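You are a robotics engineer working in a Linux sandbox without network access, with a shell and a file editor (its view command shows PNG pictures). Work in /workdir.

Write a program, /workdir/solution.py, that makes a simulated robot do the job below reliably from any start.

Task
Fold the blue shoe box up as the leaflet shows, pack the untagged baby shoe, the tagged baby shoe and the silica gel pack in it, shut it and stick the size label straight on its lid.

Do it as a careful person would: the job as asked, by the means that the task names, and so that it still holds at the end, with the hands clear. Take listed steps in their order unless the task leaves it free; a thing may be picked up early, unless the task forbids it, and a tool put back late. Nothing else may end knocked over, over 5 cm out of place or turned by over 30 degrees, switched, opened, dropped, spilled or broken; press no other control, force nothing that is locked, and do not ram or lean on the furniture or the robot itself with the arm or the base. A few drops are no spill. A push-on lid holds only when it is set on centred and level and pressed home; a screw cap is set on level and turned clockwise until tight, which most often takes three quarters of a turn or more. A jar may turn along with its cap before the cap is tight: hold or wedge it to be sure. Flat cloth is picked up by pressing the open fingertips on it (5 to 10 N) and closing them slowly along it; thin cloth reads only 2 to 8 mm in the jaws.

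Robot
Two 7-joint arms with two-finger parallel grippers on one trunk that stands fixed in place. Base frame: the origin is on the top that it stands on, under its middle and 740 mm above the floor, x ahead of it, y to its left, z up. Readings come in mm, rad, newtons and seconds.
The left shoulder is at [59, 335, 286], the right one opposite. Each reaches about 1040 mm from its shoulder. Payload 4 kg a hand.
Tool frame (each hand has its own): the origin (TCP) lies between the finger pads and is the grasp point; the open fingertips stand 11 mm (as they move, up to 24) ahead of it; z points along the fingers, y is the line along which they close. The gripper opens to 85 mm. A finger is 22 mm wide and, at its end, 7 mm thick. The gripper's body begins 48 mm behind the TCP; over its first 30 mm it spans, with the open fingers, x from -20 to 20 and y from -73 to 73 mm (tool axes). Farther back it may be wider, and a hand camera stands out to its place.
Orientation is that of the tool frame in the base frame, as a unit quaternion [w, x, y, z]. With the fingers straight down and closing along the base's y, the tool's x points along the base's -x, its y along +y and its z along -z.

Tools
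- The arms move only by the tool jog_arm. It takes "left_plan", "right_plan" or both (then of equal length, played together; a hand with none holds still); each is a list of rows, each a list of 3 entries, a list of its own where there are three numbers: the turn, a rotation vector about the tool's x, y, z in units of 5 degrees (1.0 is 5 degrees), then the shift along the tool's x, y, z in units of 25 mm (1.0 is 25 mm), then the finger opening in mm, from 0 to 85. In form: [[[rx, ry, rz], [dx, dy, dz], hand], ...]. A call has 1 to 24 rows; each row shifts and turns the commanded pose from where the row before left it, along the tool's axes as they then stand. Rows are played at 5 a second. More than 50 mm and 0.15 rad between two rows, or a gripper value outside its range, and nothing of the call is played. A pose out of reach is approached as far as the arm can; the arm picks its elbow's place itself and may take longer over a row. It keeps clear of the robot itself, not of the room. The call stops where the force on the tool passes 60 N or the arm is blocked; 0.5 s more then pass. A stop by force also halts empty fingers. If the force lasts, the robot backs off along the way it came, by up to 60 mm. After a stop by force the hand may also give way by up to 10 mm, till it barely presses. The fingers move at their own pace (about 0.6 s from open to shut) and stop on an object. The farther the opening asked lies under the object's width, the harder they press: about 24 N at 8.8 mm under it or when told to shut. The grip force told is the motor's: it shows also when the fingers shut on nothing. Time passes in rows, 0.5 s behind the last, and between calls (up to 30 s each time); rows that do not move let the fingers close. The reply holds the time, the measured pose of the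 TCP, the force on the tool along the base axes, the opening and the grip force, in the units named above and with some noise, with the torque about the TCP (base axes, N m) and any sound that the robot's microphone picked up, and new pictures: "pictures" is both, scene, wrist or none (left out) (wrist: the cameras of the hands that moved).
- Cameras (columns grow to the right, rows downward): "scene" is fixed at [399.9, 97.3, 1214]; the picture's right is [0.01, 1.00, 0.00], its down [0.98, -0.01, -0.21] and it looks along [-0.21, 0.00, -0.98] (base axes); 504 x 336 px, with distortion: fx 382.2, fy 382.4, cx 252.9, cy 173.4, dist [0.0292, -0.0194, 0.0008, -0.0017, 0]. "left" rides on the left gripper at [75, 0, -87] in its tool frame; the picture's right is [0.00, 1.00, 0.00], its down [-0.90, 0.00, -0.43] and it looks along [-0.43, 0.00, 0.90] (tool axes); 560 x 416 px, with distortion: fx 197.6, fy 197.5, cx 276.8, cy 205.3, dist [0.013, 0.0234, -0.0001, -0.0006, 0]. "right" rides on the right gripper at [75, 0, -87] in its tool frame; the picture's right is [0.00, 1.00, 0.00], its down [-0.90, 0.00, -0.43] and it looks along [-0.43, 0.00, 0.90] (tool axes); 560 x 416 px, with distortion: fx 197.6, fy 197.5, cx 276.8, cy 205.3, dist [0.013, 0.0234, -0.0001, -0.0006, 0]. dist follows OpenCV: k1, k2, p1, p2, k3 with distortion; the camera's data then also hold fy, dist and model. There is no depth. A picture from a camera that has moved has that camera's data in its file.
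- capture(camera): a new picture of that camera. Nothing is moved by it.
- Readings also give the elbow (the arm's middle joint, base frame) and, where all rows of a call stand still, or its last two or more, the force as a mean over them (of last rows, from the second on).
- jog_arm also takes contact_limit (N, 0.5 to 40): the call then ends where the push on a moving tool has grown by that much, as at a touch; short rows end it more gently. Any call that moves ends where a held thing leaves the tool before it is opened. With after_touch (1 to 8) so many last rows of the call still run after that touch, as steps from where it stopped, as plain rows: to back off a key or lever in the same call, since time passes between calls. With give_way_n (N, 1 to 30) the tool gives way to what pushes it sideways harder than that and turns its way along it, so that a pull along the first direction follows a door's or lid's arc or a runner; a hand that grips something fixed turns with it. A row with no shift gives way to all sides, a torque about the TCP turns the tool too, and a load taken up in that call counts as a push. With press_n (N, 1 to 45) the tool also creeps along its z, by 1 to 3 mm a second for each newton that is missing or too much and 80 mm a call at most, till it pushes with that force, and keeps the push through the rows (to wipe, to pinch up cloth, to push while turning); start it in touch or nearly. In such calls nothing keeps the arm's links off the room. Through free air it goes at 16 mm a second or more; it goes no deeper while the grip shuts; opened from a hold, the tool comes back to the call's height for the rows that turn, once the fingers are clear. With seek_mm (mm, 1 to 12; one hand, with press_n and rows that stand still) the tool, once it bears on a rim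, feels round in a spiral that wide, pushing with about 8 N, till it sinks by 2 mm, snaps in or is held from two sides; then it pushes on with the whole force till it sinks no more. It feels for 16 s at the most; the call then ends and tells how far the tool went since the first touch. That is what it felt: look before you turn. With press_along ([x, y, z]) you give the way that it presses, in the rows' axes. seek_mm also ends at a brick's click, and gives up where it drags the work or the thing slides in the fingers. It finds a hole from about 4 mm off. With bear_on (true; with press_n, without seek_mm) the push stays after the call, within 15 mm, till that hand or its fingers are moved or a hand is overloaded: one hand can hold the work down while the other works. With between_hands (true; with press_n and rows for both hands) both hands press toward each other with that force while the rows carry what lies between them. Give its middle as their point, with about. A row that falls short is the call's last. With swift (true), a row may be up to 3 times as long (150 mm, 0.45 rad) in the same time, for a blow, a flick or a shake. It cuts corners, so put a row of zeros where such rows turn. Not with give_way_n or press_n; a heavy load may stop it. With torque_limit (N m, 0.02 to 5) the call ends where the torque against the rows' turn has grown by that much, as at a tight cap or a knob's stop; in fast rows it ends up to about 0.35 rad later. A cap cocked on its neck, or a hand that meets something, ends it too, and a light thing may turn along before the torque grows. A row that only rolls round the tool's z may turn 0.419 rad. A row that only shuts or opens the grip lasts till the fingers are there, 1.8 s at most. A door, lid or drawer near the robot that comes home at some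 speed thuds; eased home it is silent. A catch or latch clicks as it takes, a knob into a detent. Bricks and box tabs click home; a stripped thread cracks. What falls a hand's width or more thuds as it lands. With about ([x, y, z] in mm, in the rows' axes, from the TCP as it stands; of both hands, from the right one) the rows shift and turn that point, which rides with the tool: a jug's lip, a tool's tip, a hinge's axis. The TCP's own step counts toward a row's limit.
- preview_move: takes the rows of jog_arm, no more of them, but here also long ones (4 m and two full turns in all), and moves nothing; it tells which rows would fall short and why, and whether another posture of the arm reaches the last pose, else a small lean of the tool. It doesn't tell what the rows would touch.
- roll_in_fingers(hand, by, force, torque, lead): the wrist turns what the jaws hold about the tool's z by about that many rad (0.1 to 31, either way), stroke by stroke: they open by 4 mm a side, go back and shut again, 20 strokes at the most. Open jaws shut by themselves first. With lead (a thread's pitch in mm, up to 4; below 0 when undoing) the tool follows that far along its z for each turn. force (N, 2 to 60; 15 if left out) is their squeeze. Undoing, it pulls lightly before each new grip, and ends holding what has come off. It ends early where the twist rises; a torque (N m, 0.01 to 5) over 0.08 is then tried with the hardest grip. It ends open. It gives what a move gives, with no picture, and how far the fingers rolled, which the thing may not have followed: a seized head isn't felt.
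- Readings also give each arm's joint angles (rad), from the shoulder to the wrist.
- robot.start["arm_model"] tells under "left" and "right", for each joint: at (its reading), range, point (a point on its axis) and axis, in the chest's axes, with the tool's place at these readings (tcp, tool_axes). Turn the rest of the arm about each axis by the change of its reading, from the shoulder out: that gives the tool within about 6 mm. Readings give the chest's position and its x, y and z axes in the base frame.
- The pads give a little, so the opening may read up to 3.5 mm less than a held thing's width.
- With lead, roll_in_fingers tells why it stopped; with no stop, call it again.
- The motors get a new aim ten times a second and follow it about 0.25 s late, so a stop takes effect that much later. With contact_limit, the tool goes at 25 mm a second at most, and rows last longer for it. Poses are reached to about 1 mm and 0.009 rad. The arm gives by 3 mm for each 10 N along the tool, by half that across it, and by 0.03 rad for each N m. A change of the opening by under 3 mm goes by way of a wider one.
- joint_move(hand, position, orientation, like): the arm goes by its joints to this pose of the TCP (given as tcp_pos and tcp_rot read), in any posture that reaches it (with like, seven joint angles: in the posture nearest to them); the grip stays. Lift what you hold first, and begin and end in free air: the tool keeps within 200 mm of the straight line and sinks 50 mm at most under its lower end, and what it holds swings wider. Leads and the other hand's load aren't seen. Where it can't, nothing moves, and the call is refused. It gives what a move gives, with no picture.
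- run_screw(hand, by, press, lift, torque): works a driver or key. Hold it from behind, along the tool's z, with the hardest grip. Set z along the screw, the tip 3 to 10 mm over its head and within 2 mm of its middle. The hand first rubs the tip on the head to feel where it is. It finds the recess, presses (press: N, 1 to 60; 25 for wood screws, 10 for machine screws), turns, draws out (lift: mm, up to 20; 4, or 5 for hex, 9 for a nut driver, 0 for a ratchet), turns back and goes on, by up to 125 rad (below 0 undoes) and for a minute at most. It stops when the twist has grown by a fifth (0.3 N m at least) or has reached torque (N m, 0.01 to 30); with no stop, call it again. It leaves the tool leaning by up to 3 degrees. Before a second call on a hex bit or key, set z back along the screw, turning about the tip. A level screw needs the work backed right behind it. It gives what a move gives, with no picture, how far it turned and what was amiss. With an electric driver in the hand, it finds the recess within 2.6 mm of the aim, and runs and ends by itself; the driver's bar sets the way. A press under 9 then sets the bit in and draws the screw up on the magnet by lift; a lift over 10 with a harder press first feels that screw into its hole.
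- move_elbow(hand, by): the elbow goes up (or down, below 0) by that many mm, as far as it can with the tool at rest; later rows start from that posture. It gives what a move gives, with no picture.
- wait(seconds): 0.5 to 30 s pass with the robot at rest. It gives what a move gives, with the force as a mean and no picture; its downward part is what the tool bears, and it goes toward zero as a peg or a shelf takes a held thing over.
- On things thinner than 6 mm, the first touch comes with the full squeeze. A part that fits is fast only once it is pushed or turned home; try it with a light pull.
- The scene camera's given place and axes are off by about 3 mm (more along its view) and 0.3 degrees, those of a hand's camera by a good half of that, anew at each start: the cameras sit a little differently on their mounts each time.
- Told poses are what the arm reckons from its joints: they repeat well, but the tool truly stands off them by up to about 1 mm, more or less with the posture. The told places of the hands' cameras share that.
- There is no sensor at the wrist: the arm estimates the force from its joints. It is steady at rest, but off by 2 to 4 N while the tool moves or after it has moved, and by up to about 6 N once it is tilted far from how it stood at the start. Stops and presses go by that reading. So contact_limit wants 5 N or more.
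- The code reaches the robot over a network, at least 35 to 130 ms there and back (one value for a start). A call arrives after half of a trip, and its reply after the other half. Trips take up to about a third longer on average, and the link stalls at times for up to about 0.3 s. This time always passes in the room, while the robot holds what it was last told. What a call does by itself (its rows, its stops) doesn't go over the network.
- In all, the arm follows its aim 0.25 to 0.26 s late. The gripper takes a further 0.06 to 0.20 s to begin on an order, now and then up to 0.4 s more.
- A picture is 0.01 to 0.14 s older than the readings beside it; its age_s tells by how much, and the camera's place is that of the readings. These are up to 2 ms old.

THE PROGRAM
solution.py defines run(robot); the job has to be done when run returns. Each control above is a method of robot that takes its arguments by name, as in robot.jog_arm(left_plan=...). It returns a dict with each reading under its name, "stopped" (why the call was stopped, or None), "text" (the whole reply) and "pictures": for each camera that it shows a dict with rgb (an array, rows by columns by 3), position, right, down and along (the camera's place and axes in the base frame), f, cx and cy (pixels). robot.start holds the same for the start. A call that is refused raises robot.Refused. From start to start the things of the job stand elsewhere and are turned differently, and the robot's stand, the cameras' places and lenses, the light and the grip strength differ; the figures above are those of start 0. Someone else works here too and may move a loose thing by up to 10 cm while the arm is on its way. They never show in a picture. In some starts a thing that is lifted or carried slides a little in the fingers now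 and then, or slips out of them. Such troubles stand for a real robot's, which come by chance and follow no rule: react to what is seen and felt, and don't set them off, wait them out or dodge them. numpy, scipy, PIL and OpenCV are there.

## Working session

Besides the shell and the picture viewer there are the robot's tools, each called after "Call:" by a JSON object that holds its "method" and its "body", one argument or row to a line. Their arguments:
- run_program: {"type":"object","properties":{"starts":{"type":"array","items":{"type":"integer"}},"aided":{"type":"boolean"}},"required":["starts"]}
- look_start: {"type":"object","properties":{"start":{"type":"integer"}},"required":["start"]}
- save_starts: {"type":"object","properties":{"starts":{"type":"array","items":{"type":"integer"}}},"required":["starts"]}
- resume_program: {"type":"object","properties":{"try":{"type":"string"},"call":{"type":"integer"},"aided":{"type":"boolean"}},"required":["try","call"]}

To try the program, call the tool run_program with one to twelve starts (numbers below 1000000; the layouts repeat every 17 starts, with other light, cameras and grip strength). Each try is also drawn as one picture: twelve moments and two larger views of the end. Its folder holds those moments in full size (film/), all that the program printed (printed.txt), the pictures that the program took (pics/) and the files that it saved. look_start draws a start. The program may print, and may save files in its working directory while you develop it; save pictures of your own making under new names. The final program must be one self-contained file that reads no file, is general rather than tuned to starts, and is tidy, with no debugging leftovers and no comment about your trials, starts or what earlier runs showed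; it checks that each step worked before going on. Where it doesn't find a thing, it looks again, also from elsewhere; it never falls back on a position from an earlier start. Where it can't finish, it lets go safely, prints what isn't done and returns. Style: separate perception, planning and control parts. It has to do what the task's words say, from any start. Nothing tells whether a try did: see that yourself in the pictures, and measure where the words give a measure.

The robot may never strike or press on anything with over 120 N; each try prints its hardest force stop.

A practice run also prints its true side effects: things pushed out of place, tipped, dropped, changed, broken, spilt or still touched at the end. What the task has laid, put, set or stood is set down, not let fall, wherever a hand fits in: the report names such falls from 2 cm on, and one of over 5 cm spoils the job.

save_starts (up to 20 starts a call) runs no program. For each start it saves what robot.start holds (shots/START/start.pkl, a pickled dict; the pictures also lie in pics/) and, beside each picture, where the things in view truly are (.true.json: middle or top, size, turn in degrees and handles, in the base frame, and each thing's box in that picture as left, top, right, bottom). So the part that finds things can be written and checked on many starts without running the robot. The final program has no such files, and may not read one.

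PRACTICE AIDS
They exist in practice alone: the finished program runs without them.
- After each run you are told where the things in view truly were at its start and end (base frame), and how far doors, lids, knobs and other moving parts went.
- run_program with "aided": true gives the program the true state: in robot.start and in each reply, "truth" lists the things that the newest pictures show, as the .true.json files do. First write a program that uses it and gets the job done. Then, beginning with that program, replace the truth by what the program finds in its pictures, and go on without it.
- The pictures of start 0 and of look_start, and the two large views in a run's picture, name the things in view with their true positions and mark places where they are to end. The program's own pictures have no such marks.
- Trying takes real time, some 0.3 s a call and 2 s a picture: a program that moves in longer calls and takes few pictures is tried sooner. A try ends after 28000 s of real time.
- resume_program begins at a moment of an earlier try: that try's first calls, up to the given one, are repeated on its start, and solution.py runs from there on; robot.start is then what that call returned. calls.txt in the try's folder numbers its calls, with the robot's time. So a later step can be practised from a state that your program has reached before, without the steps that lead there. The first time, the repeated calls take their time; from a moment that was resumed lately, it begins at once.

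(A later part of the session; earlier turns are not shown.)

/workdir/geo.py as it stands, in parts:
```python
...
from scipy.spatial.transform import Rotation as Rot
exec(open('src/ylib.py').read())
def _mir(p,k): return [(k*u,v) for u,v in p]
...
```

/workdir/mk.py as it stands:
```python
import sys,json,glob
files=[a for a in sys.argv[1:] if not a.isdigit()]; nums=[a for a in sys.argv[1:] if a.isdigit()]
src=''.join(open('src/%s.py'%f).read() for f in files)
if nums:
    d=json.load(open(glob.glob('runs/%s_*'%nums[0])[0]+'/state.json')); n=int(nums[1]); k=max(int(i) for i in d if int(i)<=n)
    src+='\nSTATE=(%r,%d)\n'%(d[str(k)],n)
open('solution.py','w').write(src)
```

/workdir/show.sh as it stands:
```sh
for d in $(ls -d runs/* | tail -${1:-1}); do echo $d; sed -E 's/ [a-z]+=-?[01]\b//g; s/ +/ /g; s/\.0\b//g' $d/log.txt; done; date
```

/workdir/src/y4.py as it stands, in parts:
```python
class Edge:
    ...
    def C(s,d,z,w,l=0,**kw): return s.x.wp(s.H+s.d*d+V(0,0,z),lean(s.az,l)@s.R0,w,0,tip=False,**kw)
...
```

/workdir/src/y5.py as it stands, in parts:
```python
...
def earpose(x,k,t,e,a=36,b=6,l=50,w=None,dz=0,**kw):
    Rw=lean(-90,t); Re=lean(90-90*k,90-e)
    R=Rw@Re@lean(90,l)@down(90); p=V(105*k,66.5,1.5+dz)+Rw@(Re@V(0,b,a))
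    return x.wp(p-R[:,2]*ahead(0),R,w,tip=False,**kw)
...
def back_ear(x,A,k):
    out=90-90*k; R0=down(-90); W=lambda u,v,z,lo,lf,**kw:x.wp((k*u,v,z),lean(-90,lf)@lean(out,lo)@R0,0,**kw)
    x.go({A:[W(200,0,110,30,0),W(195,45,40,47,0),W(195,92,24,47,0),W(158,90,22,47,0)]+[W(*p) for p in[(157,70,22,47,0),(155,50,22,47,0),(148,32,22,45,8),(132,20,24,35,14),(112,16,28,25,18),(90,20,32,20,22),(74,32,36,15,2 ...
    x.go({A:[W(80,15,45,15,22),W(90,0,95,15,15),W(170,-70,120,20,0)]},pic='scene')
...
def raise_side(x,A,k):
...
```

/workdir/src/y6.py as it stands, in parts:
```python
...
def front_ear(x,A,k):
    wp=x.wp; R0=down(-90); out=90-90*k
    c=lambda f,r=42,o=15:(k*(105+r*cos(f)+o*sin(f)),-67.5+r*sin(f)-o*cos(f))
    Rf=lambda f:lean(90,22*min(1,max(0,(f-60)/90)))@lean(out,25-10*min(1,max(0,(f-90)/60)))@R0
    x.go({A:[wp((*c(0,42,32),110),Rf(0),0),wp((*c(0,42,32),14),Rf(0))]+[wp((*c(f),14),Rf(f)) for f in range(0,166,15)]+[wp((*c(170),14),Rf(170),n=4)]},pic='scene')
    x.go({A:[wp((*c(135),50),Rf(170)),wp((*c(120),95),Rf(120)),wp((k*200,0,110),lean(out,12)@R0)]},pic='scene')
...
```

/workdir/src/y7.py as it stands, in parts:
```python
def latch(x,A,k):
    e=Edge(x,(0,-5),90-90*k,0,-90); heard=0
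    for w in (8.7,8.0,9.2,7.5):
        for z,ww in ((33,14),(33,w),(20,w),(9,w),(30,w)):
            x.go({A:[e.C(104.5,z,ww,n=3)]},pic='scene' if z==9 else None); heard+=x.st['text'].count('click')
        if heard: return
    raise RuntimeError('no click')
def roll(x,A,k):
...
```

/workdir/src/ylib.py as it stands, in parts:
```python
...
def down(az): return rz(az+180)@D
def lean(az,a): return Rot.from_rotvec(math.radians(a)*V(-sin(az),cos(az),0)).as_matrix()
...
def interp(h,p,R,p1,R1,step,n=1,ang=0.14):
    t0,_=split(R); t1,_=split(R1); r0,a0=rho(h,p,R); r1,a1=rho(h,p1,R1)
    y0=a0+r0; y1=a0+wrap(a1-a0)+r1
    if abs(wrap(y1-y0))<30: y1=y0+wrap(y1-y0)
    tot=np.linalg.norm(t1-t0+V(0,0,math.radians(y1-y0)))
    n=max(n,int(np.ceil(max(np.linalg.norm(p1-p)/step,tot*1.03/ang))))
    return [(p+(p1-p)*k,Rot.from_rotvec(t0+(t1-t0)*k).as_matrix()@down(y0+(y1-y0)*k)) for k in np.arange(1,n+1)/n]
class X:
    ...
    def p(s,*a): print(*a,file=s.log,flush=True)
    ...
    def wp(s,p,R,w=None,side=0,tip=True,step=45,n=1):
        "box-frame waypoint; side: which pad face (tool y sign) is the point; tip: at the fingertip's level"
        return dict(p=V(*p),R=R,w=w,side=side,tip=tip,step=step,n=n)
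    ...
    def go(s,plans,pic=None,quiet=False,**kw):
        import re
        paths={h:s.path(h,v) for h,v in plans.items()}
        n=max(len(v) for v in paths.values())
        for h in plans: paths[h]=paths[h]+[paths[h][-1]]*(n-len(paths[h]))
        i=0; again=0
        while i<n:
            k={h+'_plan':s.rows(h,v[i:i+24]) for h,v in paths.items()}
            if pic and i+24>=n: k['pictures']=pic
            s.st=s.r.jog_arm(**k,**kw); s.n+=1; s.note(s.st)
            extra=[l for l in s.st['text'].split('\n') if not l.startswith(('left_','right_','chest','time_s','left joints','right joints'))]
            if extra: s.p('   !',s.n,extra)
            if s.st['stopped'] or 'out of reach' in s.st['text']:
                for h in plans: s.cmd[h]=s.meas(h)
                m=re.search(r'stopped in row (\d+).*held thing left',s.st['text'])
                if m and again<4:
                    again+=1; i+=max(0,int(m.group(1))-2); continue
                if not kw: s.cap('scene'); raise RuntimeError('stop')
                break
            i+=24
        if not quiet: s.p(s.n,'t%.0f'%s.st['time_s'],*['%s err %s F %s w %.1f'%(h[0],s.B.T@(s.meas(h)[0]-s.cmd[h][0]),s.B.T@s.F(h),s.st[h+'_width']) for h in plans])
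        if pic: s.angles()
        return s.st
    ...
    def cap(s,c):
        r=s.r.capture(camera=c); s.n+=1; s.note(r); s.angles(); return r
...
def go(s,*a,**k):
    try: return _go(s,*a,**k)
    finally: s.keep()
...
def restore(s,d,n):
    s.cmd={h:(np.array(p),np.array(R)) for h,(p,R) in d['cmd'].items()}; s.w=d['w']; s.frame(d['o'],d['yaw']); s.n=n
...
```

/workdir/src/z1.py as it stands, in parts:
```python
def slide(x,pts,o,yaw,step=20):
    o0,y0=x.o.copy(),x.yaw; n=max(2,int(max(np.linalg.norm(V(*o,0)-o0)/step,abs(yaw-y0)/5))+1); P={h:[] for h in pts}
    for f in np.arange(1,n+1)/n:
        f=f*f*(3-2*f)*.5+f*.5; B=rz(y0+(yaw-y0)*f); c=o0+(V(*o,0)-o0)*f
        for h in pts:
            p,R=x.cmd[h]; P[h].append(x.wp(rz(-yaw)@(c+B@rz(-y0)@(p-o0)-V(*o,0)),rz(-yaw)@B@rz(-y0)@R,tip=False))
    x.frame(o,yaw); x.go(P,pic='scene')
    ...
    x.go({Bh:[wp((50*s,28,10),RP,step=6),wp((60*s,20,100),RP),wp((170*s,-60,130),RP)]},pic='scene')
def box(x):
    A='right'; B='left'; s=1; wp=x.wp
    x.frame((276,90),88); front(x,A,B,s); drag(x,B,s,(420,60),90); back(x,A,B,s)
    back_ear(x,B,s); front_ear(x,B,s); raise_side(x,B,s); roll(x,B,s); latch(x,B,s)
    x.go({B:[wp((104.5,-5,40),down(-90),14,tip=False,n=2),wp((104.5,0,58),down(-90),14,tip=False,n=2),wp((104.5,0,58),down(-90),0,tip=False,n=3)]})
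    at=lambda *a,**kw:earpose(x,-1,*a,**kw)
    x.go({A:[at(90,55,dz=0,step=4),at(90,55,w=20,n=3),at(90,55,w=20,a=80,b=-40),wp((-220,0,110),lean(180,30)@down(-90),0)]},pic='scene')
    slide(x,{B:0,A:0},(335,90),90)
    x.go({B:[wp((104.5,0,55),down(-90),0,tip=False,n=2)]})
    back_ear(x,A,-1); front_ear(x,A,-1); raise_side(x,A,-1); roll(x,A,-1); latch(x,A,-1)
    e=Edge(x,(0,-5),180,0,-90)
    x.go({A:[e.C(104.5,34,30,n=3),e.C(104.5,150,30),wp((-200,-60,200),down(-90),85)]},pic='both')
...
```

Call:
{"method": "run_program", "body": {
  "starts": [16,33,50,67],
  "aided": true
}}

```text
start 16: the program crashed; ended at 134 s after 54 calls; force stops 0; side effects: shoebox right side is still touched; shoebox right inner is still touched; picture: runs/042_start16/film.png
truly, at the start (base frame, mm): blue shoe box middle [276.0, 90.0, 2.0], turned 88.0 degrees; untagged baby shoe middle [356.0, -306.0, 31.0], turned -113.0 degrees; blue shoe box inside top [272.0, 90.0, 3.0], turned 88.0 degrees; tagged baby shoe middle [11.0, -168.0, 31.0], turned 103.0 degrees; silica gel pack middle [157.0, -242.0, 13.0], turned 171.0 degrees; size label middle [327.0, 458.0, 75.0], turned 124.0 degrees; shoe strap middle [363.0, -309.0, 46.0], turned to -0.0 degrees (shut 0.0, open 110.0); blue shoe box front wall middle [380.0, 87.0, 2.0], turned to 0.0 degrees (shut 90.0, open 0.0); blue shoe box right front ear middle [382.0, 222.0, 2.0], turned to -0.0 degrees (shut 90.0, open 0.0); blue shoe box left front ear middle [375.0, -48.0, 2.0], turned to -0.0 degrees (shut 90.0, open 0.0); blue shoe box right outer wall middle [280.0, 236.0, 2.0], turned to -0.0 degrees (shut 90.0, open 0.0); blue shoe box left inner wall middle [270.0, -137.0, 2.0], turned to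 0.0 degrees (shut 90.0, open 0.0); blue shoe box right wall top middle [281.0, 277.0, 2.0], turned to 0.0 degrees (shut 90.0, open 0.0); blue shoe box left wall top middle [271.0, -97.0, 2.0], turned to 0.0 degrees (shut 90.0, open 0.0); blue shoe box right inner wall middle [282.0, 317.0, 2.0], turned to 0.0 degrees (shut 90.0, open 0.0); blue shoe box left outer wall middle [272.0, -56.0, 2.0], turned to -0.0 degrees (shut 90.0, open 0.0)
truly, at the end (base frame, mm): blue shoe box middle [416.0, 56.0, 9.0], turned 90.0 degrees; untagged baby shoe middle [356.0, -306.0, 31.0], turned -113.0 degrees; blue shoe box inside top [413.0, 56.0, 11.0], turned 90.0 degrees; tagged baby shoe middle [11.0, -168.0, 31.0], turned 103.0 degrees; silica gel pack middle [157.0, -242.0, 13.0], turned 171.0 degrees; size label middle [327.0, 458.0, 75.0], turned 124.0 degrees; blue shoe box right inner wall middle [421.0, 159.0, 45.0], turned to 100.7 degrees (shut 90.0, open 0.0); blue shoe box right outer wall middle [421.0, 165.0, 43.0], turned to 89.7 degrees (shut 90.0, open 0.0); blue shoe box right wall top middle [426.0, 163.0, 81.0], turned to 79.6 degrees (shut 90.0, open 0.0); blue shoe box right back ear middle [382.0, 162.0, 48.0], turned to 89.6 degrees (shut 90.0, open 0.0); blue shoe box right front ear middle [461.0, 162.0, 40.0], turned to 89.6 degrees (shut 90.0, open 0.0); blue shoe box left inner wall middle [416.0, -171.0, 14.0], turned to 0.4 degrees (shut 90.0, open 0.0); blue shoe box right lid wing middle [356.0, 185.0, 153.0], turned to -0.4 degrees (shut 90.0, open 0.0); blue shoe box left wall top middle [416.0, -131.0, 13.0], turned to 0.1 degrees (shut 90.0, open 0.0); blue shoe box left lid wing middle [356.0, -65.0, 161.0], turned to 0.1 degrees (shut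 90.0, open 0.0); blue shoe box back wall middle [352.0, 57.0, 54.0], turned to 85.9 degrees (shut 90.0, open 0.0)
truly, parts that move: shoe strap turns from 0 (shut) to 110 (open) degrees: -0 at the start, -0 to -0 on the way, -0 at the end; blue shoe box front wall turns from 90 (shut) to 0 (open) degrees: 0 at the start, 0 to 147.2 on the way, 84.3 at the end; blue shoe box right front ear turns from 90 (shut) to 0 (open) degrees: -0 at the start, -27.9 to 162.7 on the way, 89.6 at the end; blue shoe box left front ear turns from 90 (shut) to 0 (open) degrees: -0 at the start, -27.9 to -0 on the way, -12.8 at the end; blue shoe box right outer wall turns from 90 (shut) to 0 (open) degrees: -0 at the start, -0 to 90.4 on the way, 89.7 at the end; blue shoe box left inner wall turns from 90 (shut) to 0 (open) degrees: 0 at the start, 0 to 0.8 on the way, 0.4 at the end; blue shoe box right wall top turns from 90 (shut) to 0 (open) degrees: 0 at the start, -1 to 83.5 on the way, 79.6 at the end; blue shoe box left wall top turns from 90 (shut) to 0 (open) degrees: 0 at the start, 0 to 2.1 on the way, 0.1 at the end
Traceback (most recent call last):
  File "solution.py", line 316, in run
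    try: [box,
         ~~~~~
  File "solution.py", line 296, in box
    x.go({A:[at(90,55,dz=0,step=4),at(90,55,w=20,n=3),at(90,55,w=20,a=80,b=-40),wp((-220,0,110),lean(180,30)@down(-90),0)]},pic='scene')
    ~~~~^^^^^^^^^^^^^^^^^^^^^^^^^^^^^^^^^^^^^^^^^^^^^^^^^^^^^^^^^^^^^^^^^^^^^^^^^^^^^^^^^^^^^^^^^^^^^^^^^^^^^^^^^^^^^^^^^^^^^^^^^^^^^^^^
  File "solution.py", line 92, in go
    try: return _go(s,*a,**k)
                ~~~^^^^^^^^^^
  File "solution.py", line 68, in go
    s.st=s.r.jog_arm(**k,**kw); s.n+=1; s.note(s.st)
         ~~~~~~~~~~~^^^^^^^^^^
Refused: row 1 steps farther than a row can; nothing moved

start 33: the program ran to its end; ended at 21 s after 10 calls; force stops 0; side effects: box label is still touched; picture: runs/042_start33/film.png
truly, at the start (base frame, mm): blue shoe box middle [276.0, 90.0, 2.0], turned 88.0 degrees; untagged baby shoe middle [356.0, -306.0, 31.0], turned -113.0 degrees; blue shoe box inside top [272.0, 90.0, 3.0], turned 88.0 degrees; tagged baby shoe middle [11.0, -168.0, 31.0], turned 103.0 degrees; silica gel pack middle [157.0, -242.0, 13.0], turned 171.0 degrees; size label middle [327.0, 458.0, 75.0], turned 124.0 degrees; shoe strap middle [363.0, -309.0, 46.0], turned to -0.0 degrees (shut 0.0, open 110.0); blue shoe box front wall middle [380.0, 87.0, 2.0], turned to 0.0 degrees (shut 90.0, open 0.0); blue shoe box right front ear middle [382.0, 222.0, 2.0], turned to -0.0 degrees (shut 90.0, open 0.0); blue shoe box left front ear middle [375.0, -48.0, 2.0], turned to -0.0 degrees (shut 90.0, open 0.0); blue shoe box left inner wall middle [270.0, -137.0, 2.0], turned to 0.0 degrees (shut 90.0, open 0.0); blue shoe box left wall top middle [271.0, -97.0, 2.0], turned to 0.0 degrees (shut 90.0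, open 0.0); blue shoe box right outer wall middle [280.0, 236.0, 2.0], turned to -0.0 degrees (shut 90.0, open 0.0); blue shoe box left outer wall middle [272.0, -56.0, 2.0], turned to -0.0 degrees (shut 90.0, open 0.0); blue shoe box right wall top middle [281.0, 277.0, 2.0], turned to 0.0 degrees (shut 90.0, open 0.0); blue shoe box right inner wall middle [282.0, 317.0, 2.0], turned to 0.0 degrees (shut 90.0, open 0.0)
truly, at the end (base frame, mm): blue shoe box middle [276.0, 90.0, 2.0], turned 88.0 degrees; untagged baby shoe middle [356.0, -306.0, 31.0], turned -113.0 degrees; blue shoe box inside top [272.0, 90.0, 3.0], turned 88.0 degrees; tagged baby shoe middle [11.0, -168.0, 31.0], turned 103.0 degrees; silica gel pack middle [157.0, -242.0, 13.0], turned 171.0 degrees; size label middle [320.0, 406.0, 154.0], turned 122.0 degrees; label feeder middle [300.0, 435.0, 38.0], turned 120.0 degrees; blue shoe box right inner wall middle [282.0, 317.0, 2.0], turned to 0.0 degrees (shut 90.0, open 0.0); blue shoe box right wall top middle [281.0, 277.0, 2.0], turned to 0.0 degrees (shut 90.0, open 0.0); shoe strap middle [363.0, -309.0, 46.0], turned to -0.0 degrees (shut 0.0, open 110.0); blue shoe box right outer wall middle [280.0, 236.0, 2.0], turned to -0.0 degrees (shut 90.0, open 0.0); blue shoe box left front ear middle [375.0, -48.0, 2.0], turned to -0.0 degrees (shut 90.0, open 0.0); blue shoe box right front ear middle [382.0, 222.0, 2.0], turned to -0.0 degrees (shut 90.0, open 0.0); blue shoe box left inner wall middle [270.0, -137.0, 2.0], turned to 0.0 degrees (shut 90.0, open 0.0); blue shoe box left wall top middle [271.0, -97.0, 2.0], turned to 0.0 degrees (shut 90.0, open 0.0); blue shoe box left outer wall middle [272.0, -56.0, 2.0], turned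 to -0.0 degrees (shut 90.0, open 0.0)
truly, parts that move: shoe strap turns from 0 (shut) to 110 (open) degrees: -0 at the start, -0 to -0 on the way, -0 at the end; blue shoe box front wall turns from 90 (shut) to 0 (open) degrees: 0 at the start, 0 to 0 on the way, 0 at the end; blue shoe box right front ear turns from 90 (shut) to 0 (open) degrees: -0 at the start, -0 to -0 on the way, -0 at the end; blue shoe box left front ear turns from 90 (shut) to 0 (open) degrees: -0 at the start, -0 to -0 on the way, -0 at the end; blue shoe box left inner wall turns from 90 (shut) to 0 (open) degrees: 0 at the start, 0 to 0 on the way, 0 at the end; blue shoe box left wall top turns from 90 (shut) to 0 (open) degrees: 0 at the start, 0 to 0 on the way, 0 at the end; blue shoe box right outer wall turns from 90 (shut) to 0 (open) degrees: -0 at the start, -0 to -0 on the way, -0 at the end; blue shoe box left outer wall turns from 90 (shut) to 0 (open) degrees: -0 at the start, -0 to -0 on the way, -0 at the end

start 50: the program ran to its end; ended at 24 s after 11 calls; force stops 0; side effects: box label feed tipped; box label is still touched; picture: runs/042_start50/film.png
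truly, at the start (base frame, mm): blue shoe box middle [276.0, 90.0, 2.0], turned 88.0 degrees; untagged baby shoe middle [356.0, -306.0, 31.0], turned -113.0 degrees; blue shoe box inside top [272.0, 90.0, 3.0], turned 88.0 degrees; tagged baby shoe middle [11.0, -168.0, 31.0], turned 103.0 degrees; silica gel pack middle [157.0, -242.0, 13.0], turned 171.0 degrees; size label middle [327.0, 458.0, 75.0], turned 124.0 degrees; blue shoe box right front ear middle [382.0, 222.0, 2.0], turned to -0.0 degrees (shut 90.0, open 0.0); blue shoe box front wall middle [380.0, 87.0, 2.0], turned to 0.0 degrees (shut 90.0, open 0.0); blue shoe box right outer wall middle [280.0, 236.0, 2.0], turned to -0.0 degrees (shut 90.0, open 0.0); shoe strap middle [363.0, -309.0, 46.0], turned to -0.0 degrees (shut 0.0, open 110.0); blue shoe box right wall top middle [281.0, 277.0, 2.0], turned to 0.0 degrees (shut 90.0, open 0.0); blue shoe box left front ear middle [375.0, -48.0, 2.0], turned to -0.0 degrees (shut 90.0, open 0.0); blue shoe box right inner wall middle [282.0, 317.0, 2.0], turned to 0.0 degrees (shut 90.0, open 0.0); blue shoe box right back ear middle [177.0, 228.0, 2.0], turned to 0.0 degrees (shut 90.0, open 0.0); blue shoe box back wall middle [172.0, 93.0, 2.0], turned to -0.0 degrees (shut 90.0, open 0.0); blue shoe box left outer wall middle [272.0, -56.0, 2.0], turned to -0.0 degrees (shut 90.0, open 0.0)
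truly, at the end (base frame, mm): blue shoe box middle [276.0, 90.0, 2.0], turned 88.0 degrees; untagged baby shoe middle [356.0, -306.0, 31.0], turned -113.0 degrees; blue shoe box inside top [272.0, 90.0, 3.0], turned 88.0 degrees; tagged baby shoe middle [11.0, -168.0, 31.0], turned 103.0 degrees; silica gel pack middle [157.0, -242.0, 13.0], turned 171.0 degrees; size label middle [320.0, 453.0, 125.0], turned 124.0 degrees; label feeder middle [326.0, 457.0, 70.0], turned 124.0 degrees; blue shoe box right inner wall middle [282.0, 317.0, 2.0], turned to 0.0 degrees (shut 90.0, open 0.0); blue shoe box right wall top middle [281.0, 277.0, 2.0], turned to 0.0 degrees (shut 90.0, open 0.0); blue shoe box right outer wall middle [280.0, 236.0, 2.0], turned to -0.0 degrees (shut 90.0, open 0.0); blue shoe box right back ear middle [177.0, 228.0, 2.0], turned to 0.0 degrees (shut 90.0, open 0.0); blue shoe box right front ear middle [382.0, 222.0, 2.0], turned to -0.0 degrees (shut 90.0, open 0.0); blue shoe box right lid wing middle [72.0, 221.0, 2.0], turned to 0.0 degrees (shut 90.0, open 0.0); blue shoe box back wall middle [172.0, 93.0, 2.0], turned to -0.0 degrees (shut 90.0, open 0.0); blue shoe box front wall middle [380.0, 87.0, 2.0], turned to 0.0 degrees (shut 90.0, open 0.0); blue shoe box lid middle [70.0, 96.0, 2.0], turned to -0.0 degrees (shut 90.0, open 0.0)
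truly, parts that move: blue shoe box right front ear turns from 90 (shut) to 0 (open) degrees: -0 at the start, -0 to -0 on the way, -0 at the end; blue shoe box front wall turns from 90 (shut) to 0 (open) degrees: 0 at the start, 0 to 0 on the way, 0 at the end; blue shoe box right outer wall turns from 90 (shut) to 0 (open) degrees: -0 at the start, -0 to -0 on the way, -0 at the end; shoe strap turns from 0 (shut) to 110 (open) degrees: -0 at the start, -0 to -0 on the way, -0 at the end; blue shoe box right wall top turns from 90 (shut) to 0 (open) degrees: 0 at the start, 0 to 0 on the way, 0 at the end; blue shoe box left front ear turns from 90 (shut) to 0 (open) degrees: -0 at the start, -0 to -0 on the way, -0 at the end; blue shoe box right inner wall turns from 90 (shut) to 0 (open) degrees: 0 at the start, 0 to 0 on the way, 0 at the end; blue shoe box right back ear turns from 90 (shut) to 0 (open) degrees: 0 at the start, 0 to 0 on the way, 0 at the end

start 67: the program ran to its end; ended at 41 s after 12 calls; force stops 0; side effects: box label is still touched; picture: runs/042_start67/film.png
truly, at the start (base frame, mm): blue shoe box middle [276.0, 90.0, 2.0], turned 88.0 degrees; untagged baby shoe middle [356.0, -306.0, 31.0], turned -113.0 degrees; blue shoe box inside top [272.0, 90.0, 3.0], turned 88.0 degrees; tagged baby shoe middle [11.0, -168.0, 31.0], turned 103.0 degrees; silica gel pack middle [157.0, -242.0, 13.0], turned 171.0 degrees; size label middle [327.0, 458.0, 75.0], turned 124.0 degrees; shoe strap middle [363.0, -309.0, 46.0], turned to -0.0 degrees (shut 0.0, open 110.0); blue shoe box left front ear middle [375.0, -48.0, 2.0], turned to -0.0 degrees (shut 90.0, open 0.0); blue shoe box left inner wall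 middle [270.0, -137.0, 2.0], turned to 0.0 degrees (shut 90.0, open 0.0); blue shoe box left wall top middle [271.0, -97.0, 2.0], turned to 0.0 degrees (shut 90.0, open 0.0); blue shoe box right front ear middle [382.0, 222.0, 2.0], turned to -0.0 degrees (shut 90.0, open 0.0); blue shoe box left outer wall middle [272.0, -56.0, 2.0], turned to -0.0 degrees (shut 90.0, open 0.0); blue shoe box front wall middle [380.0, 87.0, 2.0], turned to 0.0 degrees (shut 90.0, open 0.0); blue shoe box right outer wall middle [280.0, 236.0, 2.0], turned to -0.0 degrees (shut 90.0, open 0.0); blue shoe box right wall top middle [281.0, 277.0, 2.0], turned to 0.0 degrees (shut 90.0, open 0.0); blue shoe box right inner wall middle [282.0, 317.0, 2.0], turned to 0.0 degrees (shut 90.0, open 0.0)
truly, at the end (base frame, mm): blue shoe box middle [276.0, 90.0, 2.0], turned 88.0 degrees; untagged baby shoe middle [356.0, -306.0, 31.0], turned -113.0 degrees; blue shoe box inside top [272.0, 90.0, 3.0], turned 88.0 degrees; tagged baby shoe middle [11.0, -168.0, 31.0], turned 103.0 degrees; silica gel pack middle [157.0, -242.0, 13.0], turned 171.0 degrees; size label middle [265.0, 417.0, 90.0], turned 125.0 degrees; label feeder middle [296.0, 437.0, 38.0], turned 124.0 degrees; blue shoe box right inner wall middle [282.0, 317.0, 2.0], turned to 0.0 degrees (shut 90.0, open 0.0); blue shoe box right wall top middle [281.0, 277.0, 2.0], turned to 0.0 degrees (shut 90.0, open 0.0); blue shoe box right outer wall middle [280.0, 236.0, 2.0], turned to -0.0 degrees (shut 90.0, open 0.0); blue shoe box right front ear middle [382.0, 222.0, 2.0], turned to -0.0 degrees (shut 90.0, open 0.0); blue shoe box right back ear middle [177.0, 228.0, 2.0], turned to 0.0 degrees (shut 90.0, open 0.0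); shoe strap middle [363.0, -309.0, 46.0], turned to -0.0 degrees (shut 0.0, open 110.0); blue shoe box left front ear middle [375.0, -48.0, 2.0], turned to -0.0 degrees (shut 90.0, open 0.0); blue shoe box left inner wall middle [270.0, -137.0, 2.0], turned to 0.0 degrees (shut 90.0, open 0.0); blue shoe box left wall top middle [271.0, -97.0, 2.0], turned to 0.0 degrees (shut 90.0, open 0.0)
truly, parts that move: shoe strap turns from 0 (shut) to 110 (open) degrees: -0 at the start, -0 to -0 on the way, -0 at the end; blue shoe box left front ear turns from 90 (shut) to 0 (open) degrees: -0 at the start, -0 to -0 on the way, -0 at the end; blue shoe box left inner wall turns from 90 (shut) to 0 (open) degrees: 0 at the start, 0 to 0 on the way, 0 at the end; blue shoe box left wall top turns from 90 (shut) to 0 (open) degrees: 0 at the start, 0 to 0 on the way, 0 at the end; blue shoe box right front ear turns from 90 (shut) to 0 (open) degrees: -0 at the start, -0 to -0 on the way, -0 at the end; blue shoe box left outer wall turns from 90 (shut) to 0 (open) degrees: -0 at the start, -0 to -0 on the way, -0 at the end; blue shoe box front wall turns from 90 (shut) to 0 (open) degrees: 0 at the start, 0 to 0 on the way, 0 at the end; blue shoe box right outer wall turns from 90 (shut) to 0 (open) degrees: -0 at the start, -0 to -0 on the way, -0 at the end
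```

```bash
cd /workdir && sh show.sh 4 | cut -c1-200 | grep -v 'ANG [0-9]* *\(bw~=[0-9]*\)\? *\(fw~=0\)\? *\(box\|old\) \[276'
```

```text
runs/042_start16
5 t14 l err [ 1.3 -7.3 0.8] F [ 1.7 -11.6 -2.2] w 56.8
6 t16 l err [ 0.2 1.1 -0.1] F [-0.3 2.4 0. ] w 55.2
 ANG 6 fw=16 box [275, 91, 2] 89 0
7 t20 l err [-0.6 -4.1 6.1] F [ 2. -5.2 15.3] w 56.8
 ANG 7 fw=144 lfe=-17 rfe=-17 box [275, 91, 2] 89 0
9 t33 l err [-0.3 0.7 -0.2] F [0.7 0.9 0.1] w 40.4
 ANG 9 fw=87 lfe=-13 rfe=-13 box [275, 91, 2] 89 0
10 t34 l err [-0.4 0.8 -0.2] F [-1. 3.1 -0.1] w 3.2
12 t38 l err [ 0.8 0.1 -0.1] F [1.3 1.5 1.3] w 2.8
 ANG 12 fw=90 rfe=-13 box [418, 63, 2] 90 0
14 t46 l err [-0.2 0.2 8.7] F [-0. 4.7 22.1] w 0 r err [ 0.5 -0.1 0.1] F [0.9 1.1 0.9] w 54.8
16 t50 r err [-3.9 0.6 -1.5] F [-7.3 1.2 0.6] w 56
17 t52 r err [ 0.2 -0.5 -0.2] F [2.1 1. 0.9] w 54.8
 ANG 17 fw=87 lbe=17 rfe=-13 box [419, 63, 2] 89 0
18 t58 r err [3.3 0. 0.1] F [3.5 0.4 0.8] w 3.2
19 t61 r err [ 1.5 -0.2 -0.9] F [ 1.9 1.8 -1.4] w 3.2
20 t64 r err [ 1.4 -0.2 3.8] F [-0.5 3. 7.2] w 3.2
 ANG 20 bw=85 fw=87 lfe=-13 low=-2 lwt=2 rfe=-13 box [420, 61, 2] 90 1
21 t65 r err [ 1.5 -0.1 12.2] F [-4.9 6.8 27.4] w 3.6
22 t68 l err [0.8 0.1 0.4] F [ 0.5 -0.1 0.3] w 0
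 ANG 22 bw=84 fw=87 lfe=-13 lwt=2 rfe=-13 box [421, 61, 2] 90 0
24 t74 l err [ 0.7 -0.6 0.6] F [ 0.1 -0.2 -0.2] w 0
 ANG 24 bw=84 fw~=87 lfe=-13 lwt=2 rbe=169 box [423, 62, 2] 89 0
25 t76 l err [-0.7 0.1 -0.3] F [-1.8 0.7 1.4] w 0
 ANG 25 bw=84 fw~=87 lfe=-13 lwt=2 rfe=-13 box [423, 62, 2] 89 0
26 t82 l err [-0.2 -0.1 -0.4] F [0.1 1.9 0.4] w 0
 ANG 26 bw~=84 fw=81 lfe=-13 rbe=91 rfe=163 box [419, 61, 2] 91 0
27 t84 l err [ 0.8 -0.4 -0.2] F [-0.6 0.7 0.6] w 0
 ANG 27 bw=84 fw~=79 lfe=-13 rfe=88 box [419, 61, 2] 91 0
28 t85 l err [ 0.2 0.5 -0.7] F [-0.8 0.4 0.1] w 54.8
30 t89 l err [ 7.4 -0.3 1.1] F [14.3 0.1 2.3] w 56.8
31 t91 l err [-0.6 0. -0.1] F [-2.3 0.2 0.7] w 54.8
 ANG 31 bw=84 fw~=79 lfe=-13 rbe=91 riw=17 box [419, 61, 2] 91 0
32 t94 l err [ 0.7 0.7 -0.7] F [1.3 0.2 0.6] w 55.2
 ANG 32 bw~=84 fw~=79 lfe=-13 rbe=91 rfe=88 riw=60 row=15 rwt=13 box [419, 61, 2] 91 0
33 t97 l err [ 2.4 -0.6 3.7] F [4.4 1.2 8.1] w 15.2
 ANG 33 bw~=84 fw~=79 lfe=-13 rbe=91 rfe=88 riw=50 row=66 rwt=6 box [420, 61, 2] 91 0
34 t100 l err [ 1. 0. -0.5] F [-1.1 0.3 0.8] w 0
 ANG 34 bw=84 fw=79 lfe=-13 riw=36 box [420, 61, 2] 91 0
35 t102 l err [ 1. -0.3 -0.6] F [1.8 0.2 0.3] w 0
36 t104 l err [ 0.7 -0.3 0.4] F [-0.1 1. 3. ] w 0
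 ANG 36 bw~=84 fw~=79 lfe=-13 rbe=91 rfe=90 riw=81 row=90 rwt=12 box [420, 61, 2] 91 0
37 t108 l err [-0.3 -0.3 -0.3] F [0.1 0. 3.3] w 72
 ANG 37 bw~=84 fw~=79 lfe=-13 rbe=91 rfe=89 riw=92 row=87 rwt=10 box [420, 61, 2] 90 0
38 t110 l err [-0.6 -0.5 1.6] F [-3.2 2.4 5.4] w 36.8
 ANG 38 bw~=84 fw=80 lfe=-13 rbe=91 rfe=90 riw=127 row=90 rwt=13 box [420, 61, 2] 90 0
39 t111 l err [-4.2 -1. 7.6] F [-6.6 2.3 16.5] w 24.8
 ANG 39 bw~=84 fw~=80 lfe=-13 rbe=91 rfe=90 riw=126 row=90 rwt=30 box [420, 61, 2] 90 0
40 t112 l err [-1.2 -3.5 13.7] F [-0.5 2.4 27.2] w 17.2
41 t114 l err [ 1.3 -3.5 7.4] F [ 1. -1. 15.1] w 11.6
42 t115 l err [ 1.5 -2.9 12.9] F [ 3.5 3.8 30.7] w 11.2
43 t116 l err [ 1.5 -3.2 22.7] F [ 4. 7.7 53.8] w 10
 ANG 43 bw~=84 fw=83 lfe=-13 rbe=90 rfe=90 riw=115 row=90 rwt=64 box [420, 61, 2] 90 0
44 t117 l err [ 1.7 -3. 2. ] F [ 0.1 -2.8 6. ] w 10
45 t118 l err [ 1.1 -2.3 0. ] F [-0.5 -2.2 1.8] w 14
46 t120 l err [ 2.2 -1.9 0.1] F [ 1.2 -2.1 3.2] w 9.2
47 t121 l err [ 2.2 -2.2 11.7] F [ 3.1 3. 25.7] w 9.2
 ! 48 ['heard: click, click']
48 t122 l err [ 1.8 -2.5 21.1] F [ 5.6 5.5 50.1] w 9.2
 ANG 48 bw~=84 fw=84 lfe=-13 rbe=90 rfe=90 riw=100 row=90 rwt=81 box [420, 61, 2] 90 0
 ! 49 ['stopped in row 1 (left hand): the held thing left the tool; the commanded pose is now the measured one']
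50 t124 l err [ 2.1 -2. 0.4] F [ 3.3 -3.3 4.7] w 9.6
51 t127 l err [ 1.4 -0.2 -1.1] F [ 4.4 -1.4 -0.7] w 9.6
 ! 53 ['stopped in row 4 (right hand): the held thing left the tool; the commanded pose is now the measured one']
runs/042_start33
1 t5 l err [0.4 0.3 0.4] F [-2.4 1.8 1.6] w 23.9
2 t7 l err [ 1. -0.5 3.4] F [3.5 0.2 7.2] w 1.2
shut [327, 457, 82] 124 0 [74, 90] [296, 437, 38]
3 t9 l err [ 0.6 -1.4 -0.5] F [ 0.3 -3. -3.6] w 2.3
(38, -7, 96) [327, 455, 87] 124 0 [74, 101] [296, 437, 38]
4 t10 l err [ 1.4 -1.4 -2.9] F [ 1.6 -2.1 -8.1] w 3.9
(37, -16, 107) [324, 451, 93] 124 2 [77, 109] [294, 436, 40]
5 t12 l err [ 1.9 -0.3 -2.9] F [ 4.3 0.3 -6.9] w 3.9
(32, -20, 118) [320, 445, 101] 122 7 [81, 120] [294, 434, 45]
6 t14 l err [ 0.3 0.6 -2.2] F [ 1.5 -1.9 -8.6] w 3.9
(24, -24, 130) [319, 437, 109] 119 13 [84, 133] [295, 431, 50]
7 t15 l err [-0.2 -0.3 -0.1] F [-0.2 1.3 1.8] w 0.5
(14, -28, 142) [310, 427, 110] 119 42 [75, 145] [300, 435, 38]
8 t17 l err [-0.3 0.9 0.6] F [-1.1 2.3 -0.4] w 0.5
(4, -32, 155) [315, 419, 119] 122 49 [79, 160] [300, 435, 38]
9 t19 l err [0.3 0. 1.3] F [ 0.1 -0.6 1.9] w 0.5
(-6, -36, 170) [318, 410, 135] 122 48 [94, 175] [300, 435, 38]
10 t21 l err [-0.1 0.2 0.6] F [-0.6 1.5 1.7] w 0.5
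(-10, -36, 190) [320, 406, 154] 122 49 [114, 195] [300, 435, 38]
runs/042_start50
1 t5 l err [ 0.1 -0.1 0.2] F [-1.3 0.4 -0.4] w 24.8
2 t7 l err [ 0.8 -0.2 4.1] F [-0.4 -0.7 7.2] w 0.8
shut [327, 458, 82] 124 0 [74, 91] [296, 437, 38]
3 t12 r err [ 0.2 -0.2 10.7] F [-2.6 3. 11.5] w 0
4 t14 l err [ 0.7 -2.9 -2. ] F [-2.2 -8.3 -5. ] w 1.5
(0, -7, 96) [327, 458, 87] 124 0 [74, 99] [296, 437, 38]
5 t16 l err [ 1. -2.2 -5.1] F [ 1.3 -3.9 -14.1] w 3.6
(0, -16, 107) [325, 457, 92] 124 1 [76, 107] [295, 437, 39]
6 t17 l err [ 1. -1.8 -6.6] F [ 2. -4.5 -15.6] w 3.6
(0, -20, 114) [322, 455, 96] 124 4 [78, 113] [294, 436, 42]
7 t18 l err [ 1. -3.3 -11.2] F [ 0.3 -2.6 -18.1] w 3.6
(0, -22, 120) [321, 454, 96] 124 5 [79, 113] [293, 436, 42]
8 t19 l err [ 0.9 -4.4 -12.6] F [ 1.2 -4.2 -17.8] w 3.2
(0, -24, 126) [320, 454, 99] 124 7 [81, 118] [293, 436, 44]
9 t20 l err [ 0.3 -2. -8.8] F [ 1.2 -1.9 -18.1] w 2.8
(0, -26, 134) [317, 451, 107] 123 14 [85, 129] [294, 436, 51]
10 t22 l err [ 0.5 1.7 -4.4] F [ -0.7 1.4 -19.1] w 2
(0, -30, 150) [311, 448, 119] 122 28 [90, 148] [298, 440, 61]
11 t24 l err [ 0.4 -0.9 -7.4] F [ -0.4 -1.2 -19.4] w 2
(0, -30, 170) [320, 453, 125] 124 52 [86, 165] [326, 457, 70]
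runs/042_start67
1 t5 l err [ 0.5 0.3 -0.3] F [-1.8 -0.1 1. ] w 24
2 t7 l err [ 0.1 -4.3 2.6] F [-2.3 -6.9 5.1] w 1.1
shut [327, 458, 81] 124 0 [74, 87] [296, 437, 38]
3 t9 l err [-0.2 -3.3 1.7] F [-1.9 -5.3 2. ] w 1.1
(0, -7, 96) [327, 458, 87] 124 0 [74, 101] [296, 437, 38]
4 t11 l err [-0.3 -1.4 -3.1] F [-1.3 -3.5 -8.4] w 2.4
(0, -16, 106) [327, 458, 90] 124 0 [74, 106] [296, 437, 38]
[0.5 0. 0. ]
6 t23 l err [ 0.8 -0.4 0.5] F [-0. -0.4 0.6] w 0.3
(0, -30, 110) [298, 440, 94] 125 20 [75, 113] [296, 438, 38]
[0.3 0.7 0.7]
8 t30 l err [ 0.2 -0. 0.4] F [-1.3 -0.2 -0.2] w 0.3
(0, -50, 106) [281, 428, 91] 125 17 [74, 108] [296, 438, 38]
9 t32 l err [0.5 0.2 1. ] F [ 0.3 0.5 -0.7] w 0.3
(0, -62, 98) [271, 421, 87] 125 11 [73, 101] [296, 438, 38]
10 t34 l err [ 0.6 -2.8 2.2] F [-1.1 -6. 3.7] w 0.3
(0, -72, 90) [265, 417, 84] 125 0 [75, 94] [296, 438, 38]
[6.4 2.7 3.8]
12 t41 l err [ 0.2 -7.6 12.1] F [ -2.6 -13.9 30.8] w 1.1
(0, -90, 90) [265, 417, 90] 125 0 [75, 104] [296, 437, 38]
ABORT heavy
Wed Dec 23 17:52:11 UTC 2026
```

```bash
cd /workdir && python - <<'E'
s=open('src/ylib.py').read()
s=s.replace("""again+=1; i+=max(0,int(m.group(1))-2); continue""","""again+=1; i+=max(0,int(m.group(1))-2)
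                    br={h:[(q,Q,v[i][2]) for q,Q in interp(h,*s.cmd[h],*v[i][:2],45)] for h,v in paths.items()}; nb=max(map(len,br.values()))
                    paths={h:br[h]+br[h][-1:]*(nb-len(br[h]))+v[i+1:] for h,v in paths.items()}; n=n-i-1+nb; i=0; continue""")
open('src/ylib.py','w').write(s)
s=open('src/z1.py').read(); open('src/z1.py','w').write(s[:s.index('def box(x)')])
E
cat > src/m.py <<'E'
def run(robot):
    x=X(robot); x.restore(*STATE); A='right'; B='left'; wp=x.wp
    try:
        at=lambda *a,**kw:earpose(x,-1,*a,**kw)
        x.go({A:[at(90,55,dz=0,step=4),at(90,55,w=20,n=3),at(90,55,w=20,a=80,b=-40),wp((-220,0,110),lean(180,30)@down(-90),0)]},pic='scene')
        slide(x,{B:0,A:0},(330,90),90)
        x.go({B:[wp((104.5,0,55),down(-90),0,tip=False,n=2)]})
        back_ear(x,A,-1); front_ear(x,A,-1); raise_side(x,A,-1); roll(x,A,-1); latch(x,A,-1)
        e=Edge(x,(0,-5),180,0,-90)
        x.go({A:[e.C(104.5,34,14,n=2),e.C(104.5,60,14,n=2),e.C(104.5,60,30,n=2),e.C(104.5,150,30),wp((-200,-60,200),down(-90),85)]},pic='scene')
        x.go({B:[wp((104.5,0,58),down(-90),30,tip=False,n=3),wp((104.5,0,120),down(-90)),wp((200,-60,200),down(-90),85)]},pic='both')
        x.cap('right')
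    except RuntimeError as e: x.p('ABORT',e)
E
python mk.py ylib y4 y5 y7 z1 m 042 51; tail -8 runs/042_start16/calls.txt
```

```text
46 119.9 s jog_arm
47 121.0 s jog_arm
48 122.2 s jog_arm
49 122.9 s jog_arm
50 124.1 s jog_arm
51 126.6 s jog_arm
52 132.3 s jog_arm
53 133.5 s jog_arm
```

Call:
{"method": "resume_program", "body": {
  "try": "runs/042_start16",
  "call": 51,
  "aided": true
}}

```text
start 16: the program ran to its end; ended at 140 s after 7 calls; force stops 0; side effects: shoebox right side is still touched; shoebox right inner is still touched; picture: runs/043_start16/film.png
truly, at the start (base frame, mm): blue shoe box middle [276.0, 90.0, 2.0], turned 88.0 degrees; untagged baby shoe middle [356.0, -306.0, 31.0], turned -113.0 degrees; blue shoe box inside top [272.0, 90.0, 3.0], turned 88.0 degrees; tagged baby shoe middle [11.0, -168.0, 31.0], turned 103.0 degrees; silica gel pack middle [157.0, -242.0, 13.0], turned 171.0 degrees; size label middle [327.0, 458.0, 75.0], turned 124.0 degrees; shoe strap middle [363.0, -309.0, 46.0], turned to -0.0 degrees (shut 0.0, open 110.0); blue shoe box front wall middle [380.0, 87.0, 2.0], turned to 0.0 degrees (shut 90.0, open 0.0); blue shoe box right front ear middle [382.0, 222.0, 2.0], turned to -0.0 degrees (shut 90.0, open 0.0); blue shoe box left front ear middle [375.0, -48.0, 2.0], turned to -0.0 degrees (shut 90.0, open 0.0); blue shoe box right outer wall middle [280.0, 236.0, 2.0], turned to -0.0 degrees (shut 90.0, open 0.0); blue shoe box left inner wall middle [270.0, -137.0, 2.0], turned to 0.0 degrees (shut 90.0, open 0.0); blue shoe box right wall top middle [281.0, 277.0, 2.0], turned to 0.0 degrees (shut 90.0, open 0.0); blue shoe box left wall top middle [271.0, -97.0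, 2.0], turned to 0.0 degrees (shut 90.0, open 0.0); blue shoe box right inner wall middle [282.0, 317.0, 2.0], turned to 0.0 degrees (shut 90.0, open 0.0); blue shoe box left outer wall middle [272.0, -56.0, 2.0], turned to -0.0 degrees (shut 90.0, open 0.0)
truly, at the end (base frame, mm): blue shoe box middle [331.0, 85.0, 9.0], turned 90.0 degrees; untagged baby shoe middle [356.0, -306.0, 31.0], turned -113.0 degrees; blue shoe box inside top [327.0, 85.0, 10.0], turned 90.0 degrees; tagged baby shoe middle [11.0, -168.0, 31.0], turned 103.0 degrees; silica gel pack middle [157.0, -242.0, 13.0], turned 171.0 degrees; size label middle [327.0, 458.0, 75.0], turned 124.0 degrees; blue shoe box right inner wall middle [333.0, 188.0, 45.0], turned to 100.7 degrees (shut 90.0, open 0.0); blue shoe box right outer wall middle [333.0, 194.0, 43.0], turned to 89.7 degrees (shut 90.0, open 0.0); blue shoe box right wall top middle [335.0, 192.0, 81.0], turned to 79.6 degrees (shut 90.0, open 0.0); blue shoe box right back ear middle [294.0, 191.0, 46.0], turned to 89.6 degrees (shut 90.0, open 0.0); blue shoe box right front ear middle [373.0, 191.0, 42.0], turned to 89.6 degrees (shut 90.0, open 0.0); blue shoe box left inner wall middle [330.0, -142.0, 15.0], turned to 0.4 degrees (shut 90.0, open 0.0); blue shoe box left wall top middle [331.0, -102.0, 14.0], turned to 0.1 degrees (shut 90.0, open 0.0); blue shoe box left back ear middle [263.0, -49.0, 53.0], turned to -2.0 degrees (shut 90.0, open 0.0); blue shoe box left outer wall middle [331.0, -61.0, 13.0], turned to -0.8 degrees (shut 90.0, open 0.0); blue shoe box right lid wing middle [261.0, 215.0, 149.0], turned to -0.4 degrees (shut 90.0, open 0.0)
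truly, parts that move: shoe strap turns from 0 (shut) to 110 (open) degrees: -0 at the start, -0 to -0 on the way, -0 at the end; blue shoe box front wall turns from 90 (shut) to 0 (open) degrees: 0 at the start, 0 to 147.2 on the way, 81.4 at the end; blue shoe box right front ear turns from 90 (shut) to 0 (open) degrees: -0 at the start, -27.9 to 162.7 on the way, 89.6 at the end; blue shoe box left front ear turns from 90 (shut) to 0 (open) degrees: -0 at the start, -27.9 to -0 on the way, -12.8 at the end; blue shoe box right outer wall turns from 90 (shut) to 0 (open) degrees: -0 at the start, -0 to 90.4 on the way, 89.7 at the end; blue shoe box left inner wall turns from 90 (shut) to 0 (open) degrees: 0 at the start, 0 to 0.8 on the way, 0.4 at the end; blue shoe box right wall top turns from 90 (shut) to 0 (open) degrees: 0 at the start, -1 to 83.5 on the way, 79.6 at the end; blue shoe box left wall top turns from 90 (shut) to 0 (open) degrees: 0 at the start, 0 to 2.1 on the way, 0.1 at the end
```

```bash
cd /workdir && sh show.sh 1 | cut -c1-200
```

```text
runs/043_start16
 ! 53 ['stopped in row 4 (right hand): the held thing left the tool; the commanded pose is now the measured one']
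54 t135 r err [-0.3 -0.3 0.1] F [-0.1 -0.2 -1.4] w 0
 ANG 54 bw=86 fw~=77 rbe=90 rfe=90 riw=101 row=90 rwt=80 box [417, 56, 9] 90 7
55 t136 l err [-2.6 -3.5 5.4] F [-1.1 -2.4 9.3] w 9.6 r err [-0.1 -0.4 0.9] F [-0.2 0.4 0.9] w 0
 ANG 55 bw=86 fw~=79 rbe=90 rfe=90 riw=101 row=90 rwt=80 box [331, 85, 11] 90 5
56 t137 l err [-2.5 -2.5 7.1] F [-2. -1.9 11.1] w 9.6
 ! 57 ['right hand out of reach, approached as far as the arm can: row 4 (row 4: joint 4 at its end (1 is at the shoulder); short by 11 mm and 0.035 rad)']
 ANG 58 bw~=89 fw~=81 lbe=-2 rbe=90 rfe=90 riw=101 row=90 rwt=80 box [331, 85, 9] 90 4
ABORT stop
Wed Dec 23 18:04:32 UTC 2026
```

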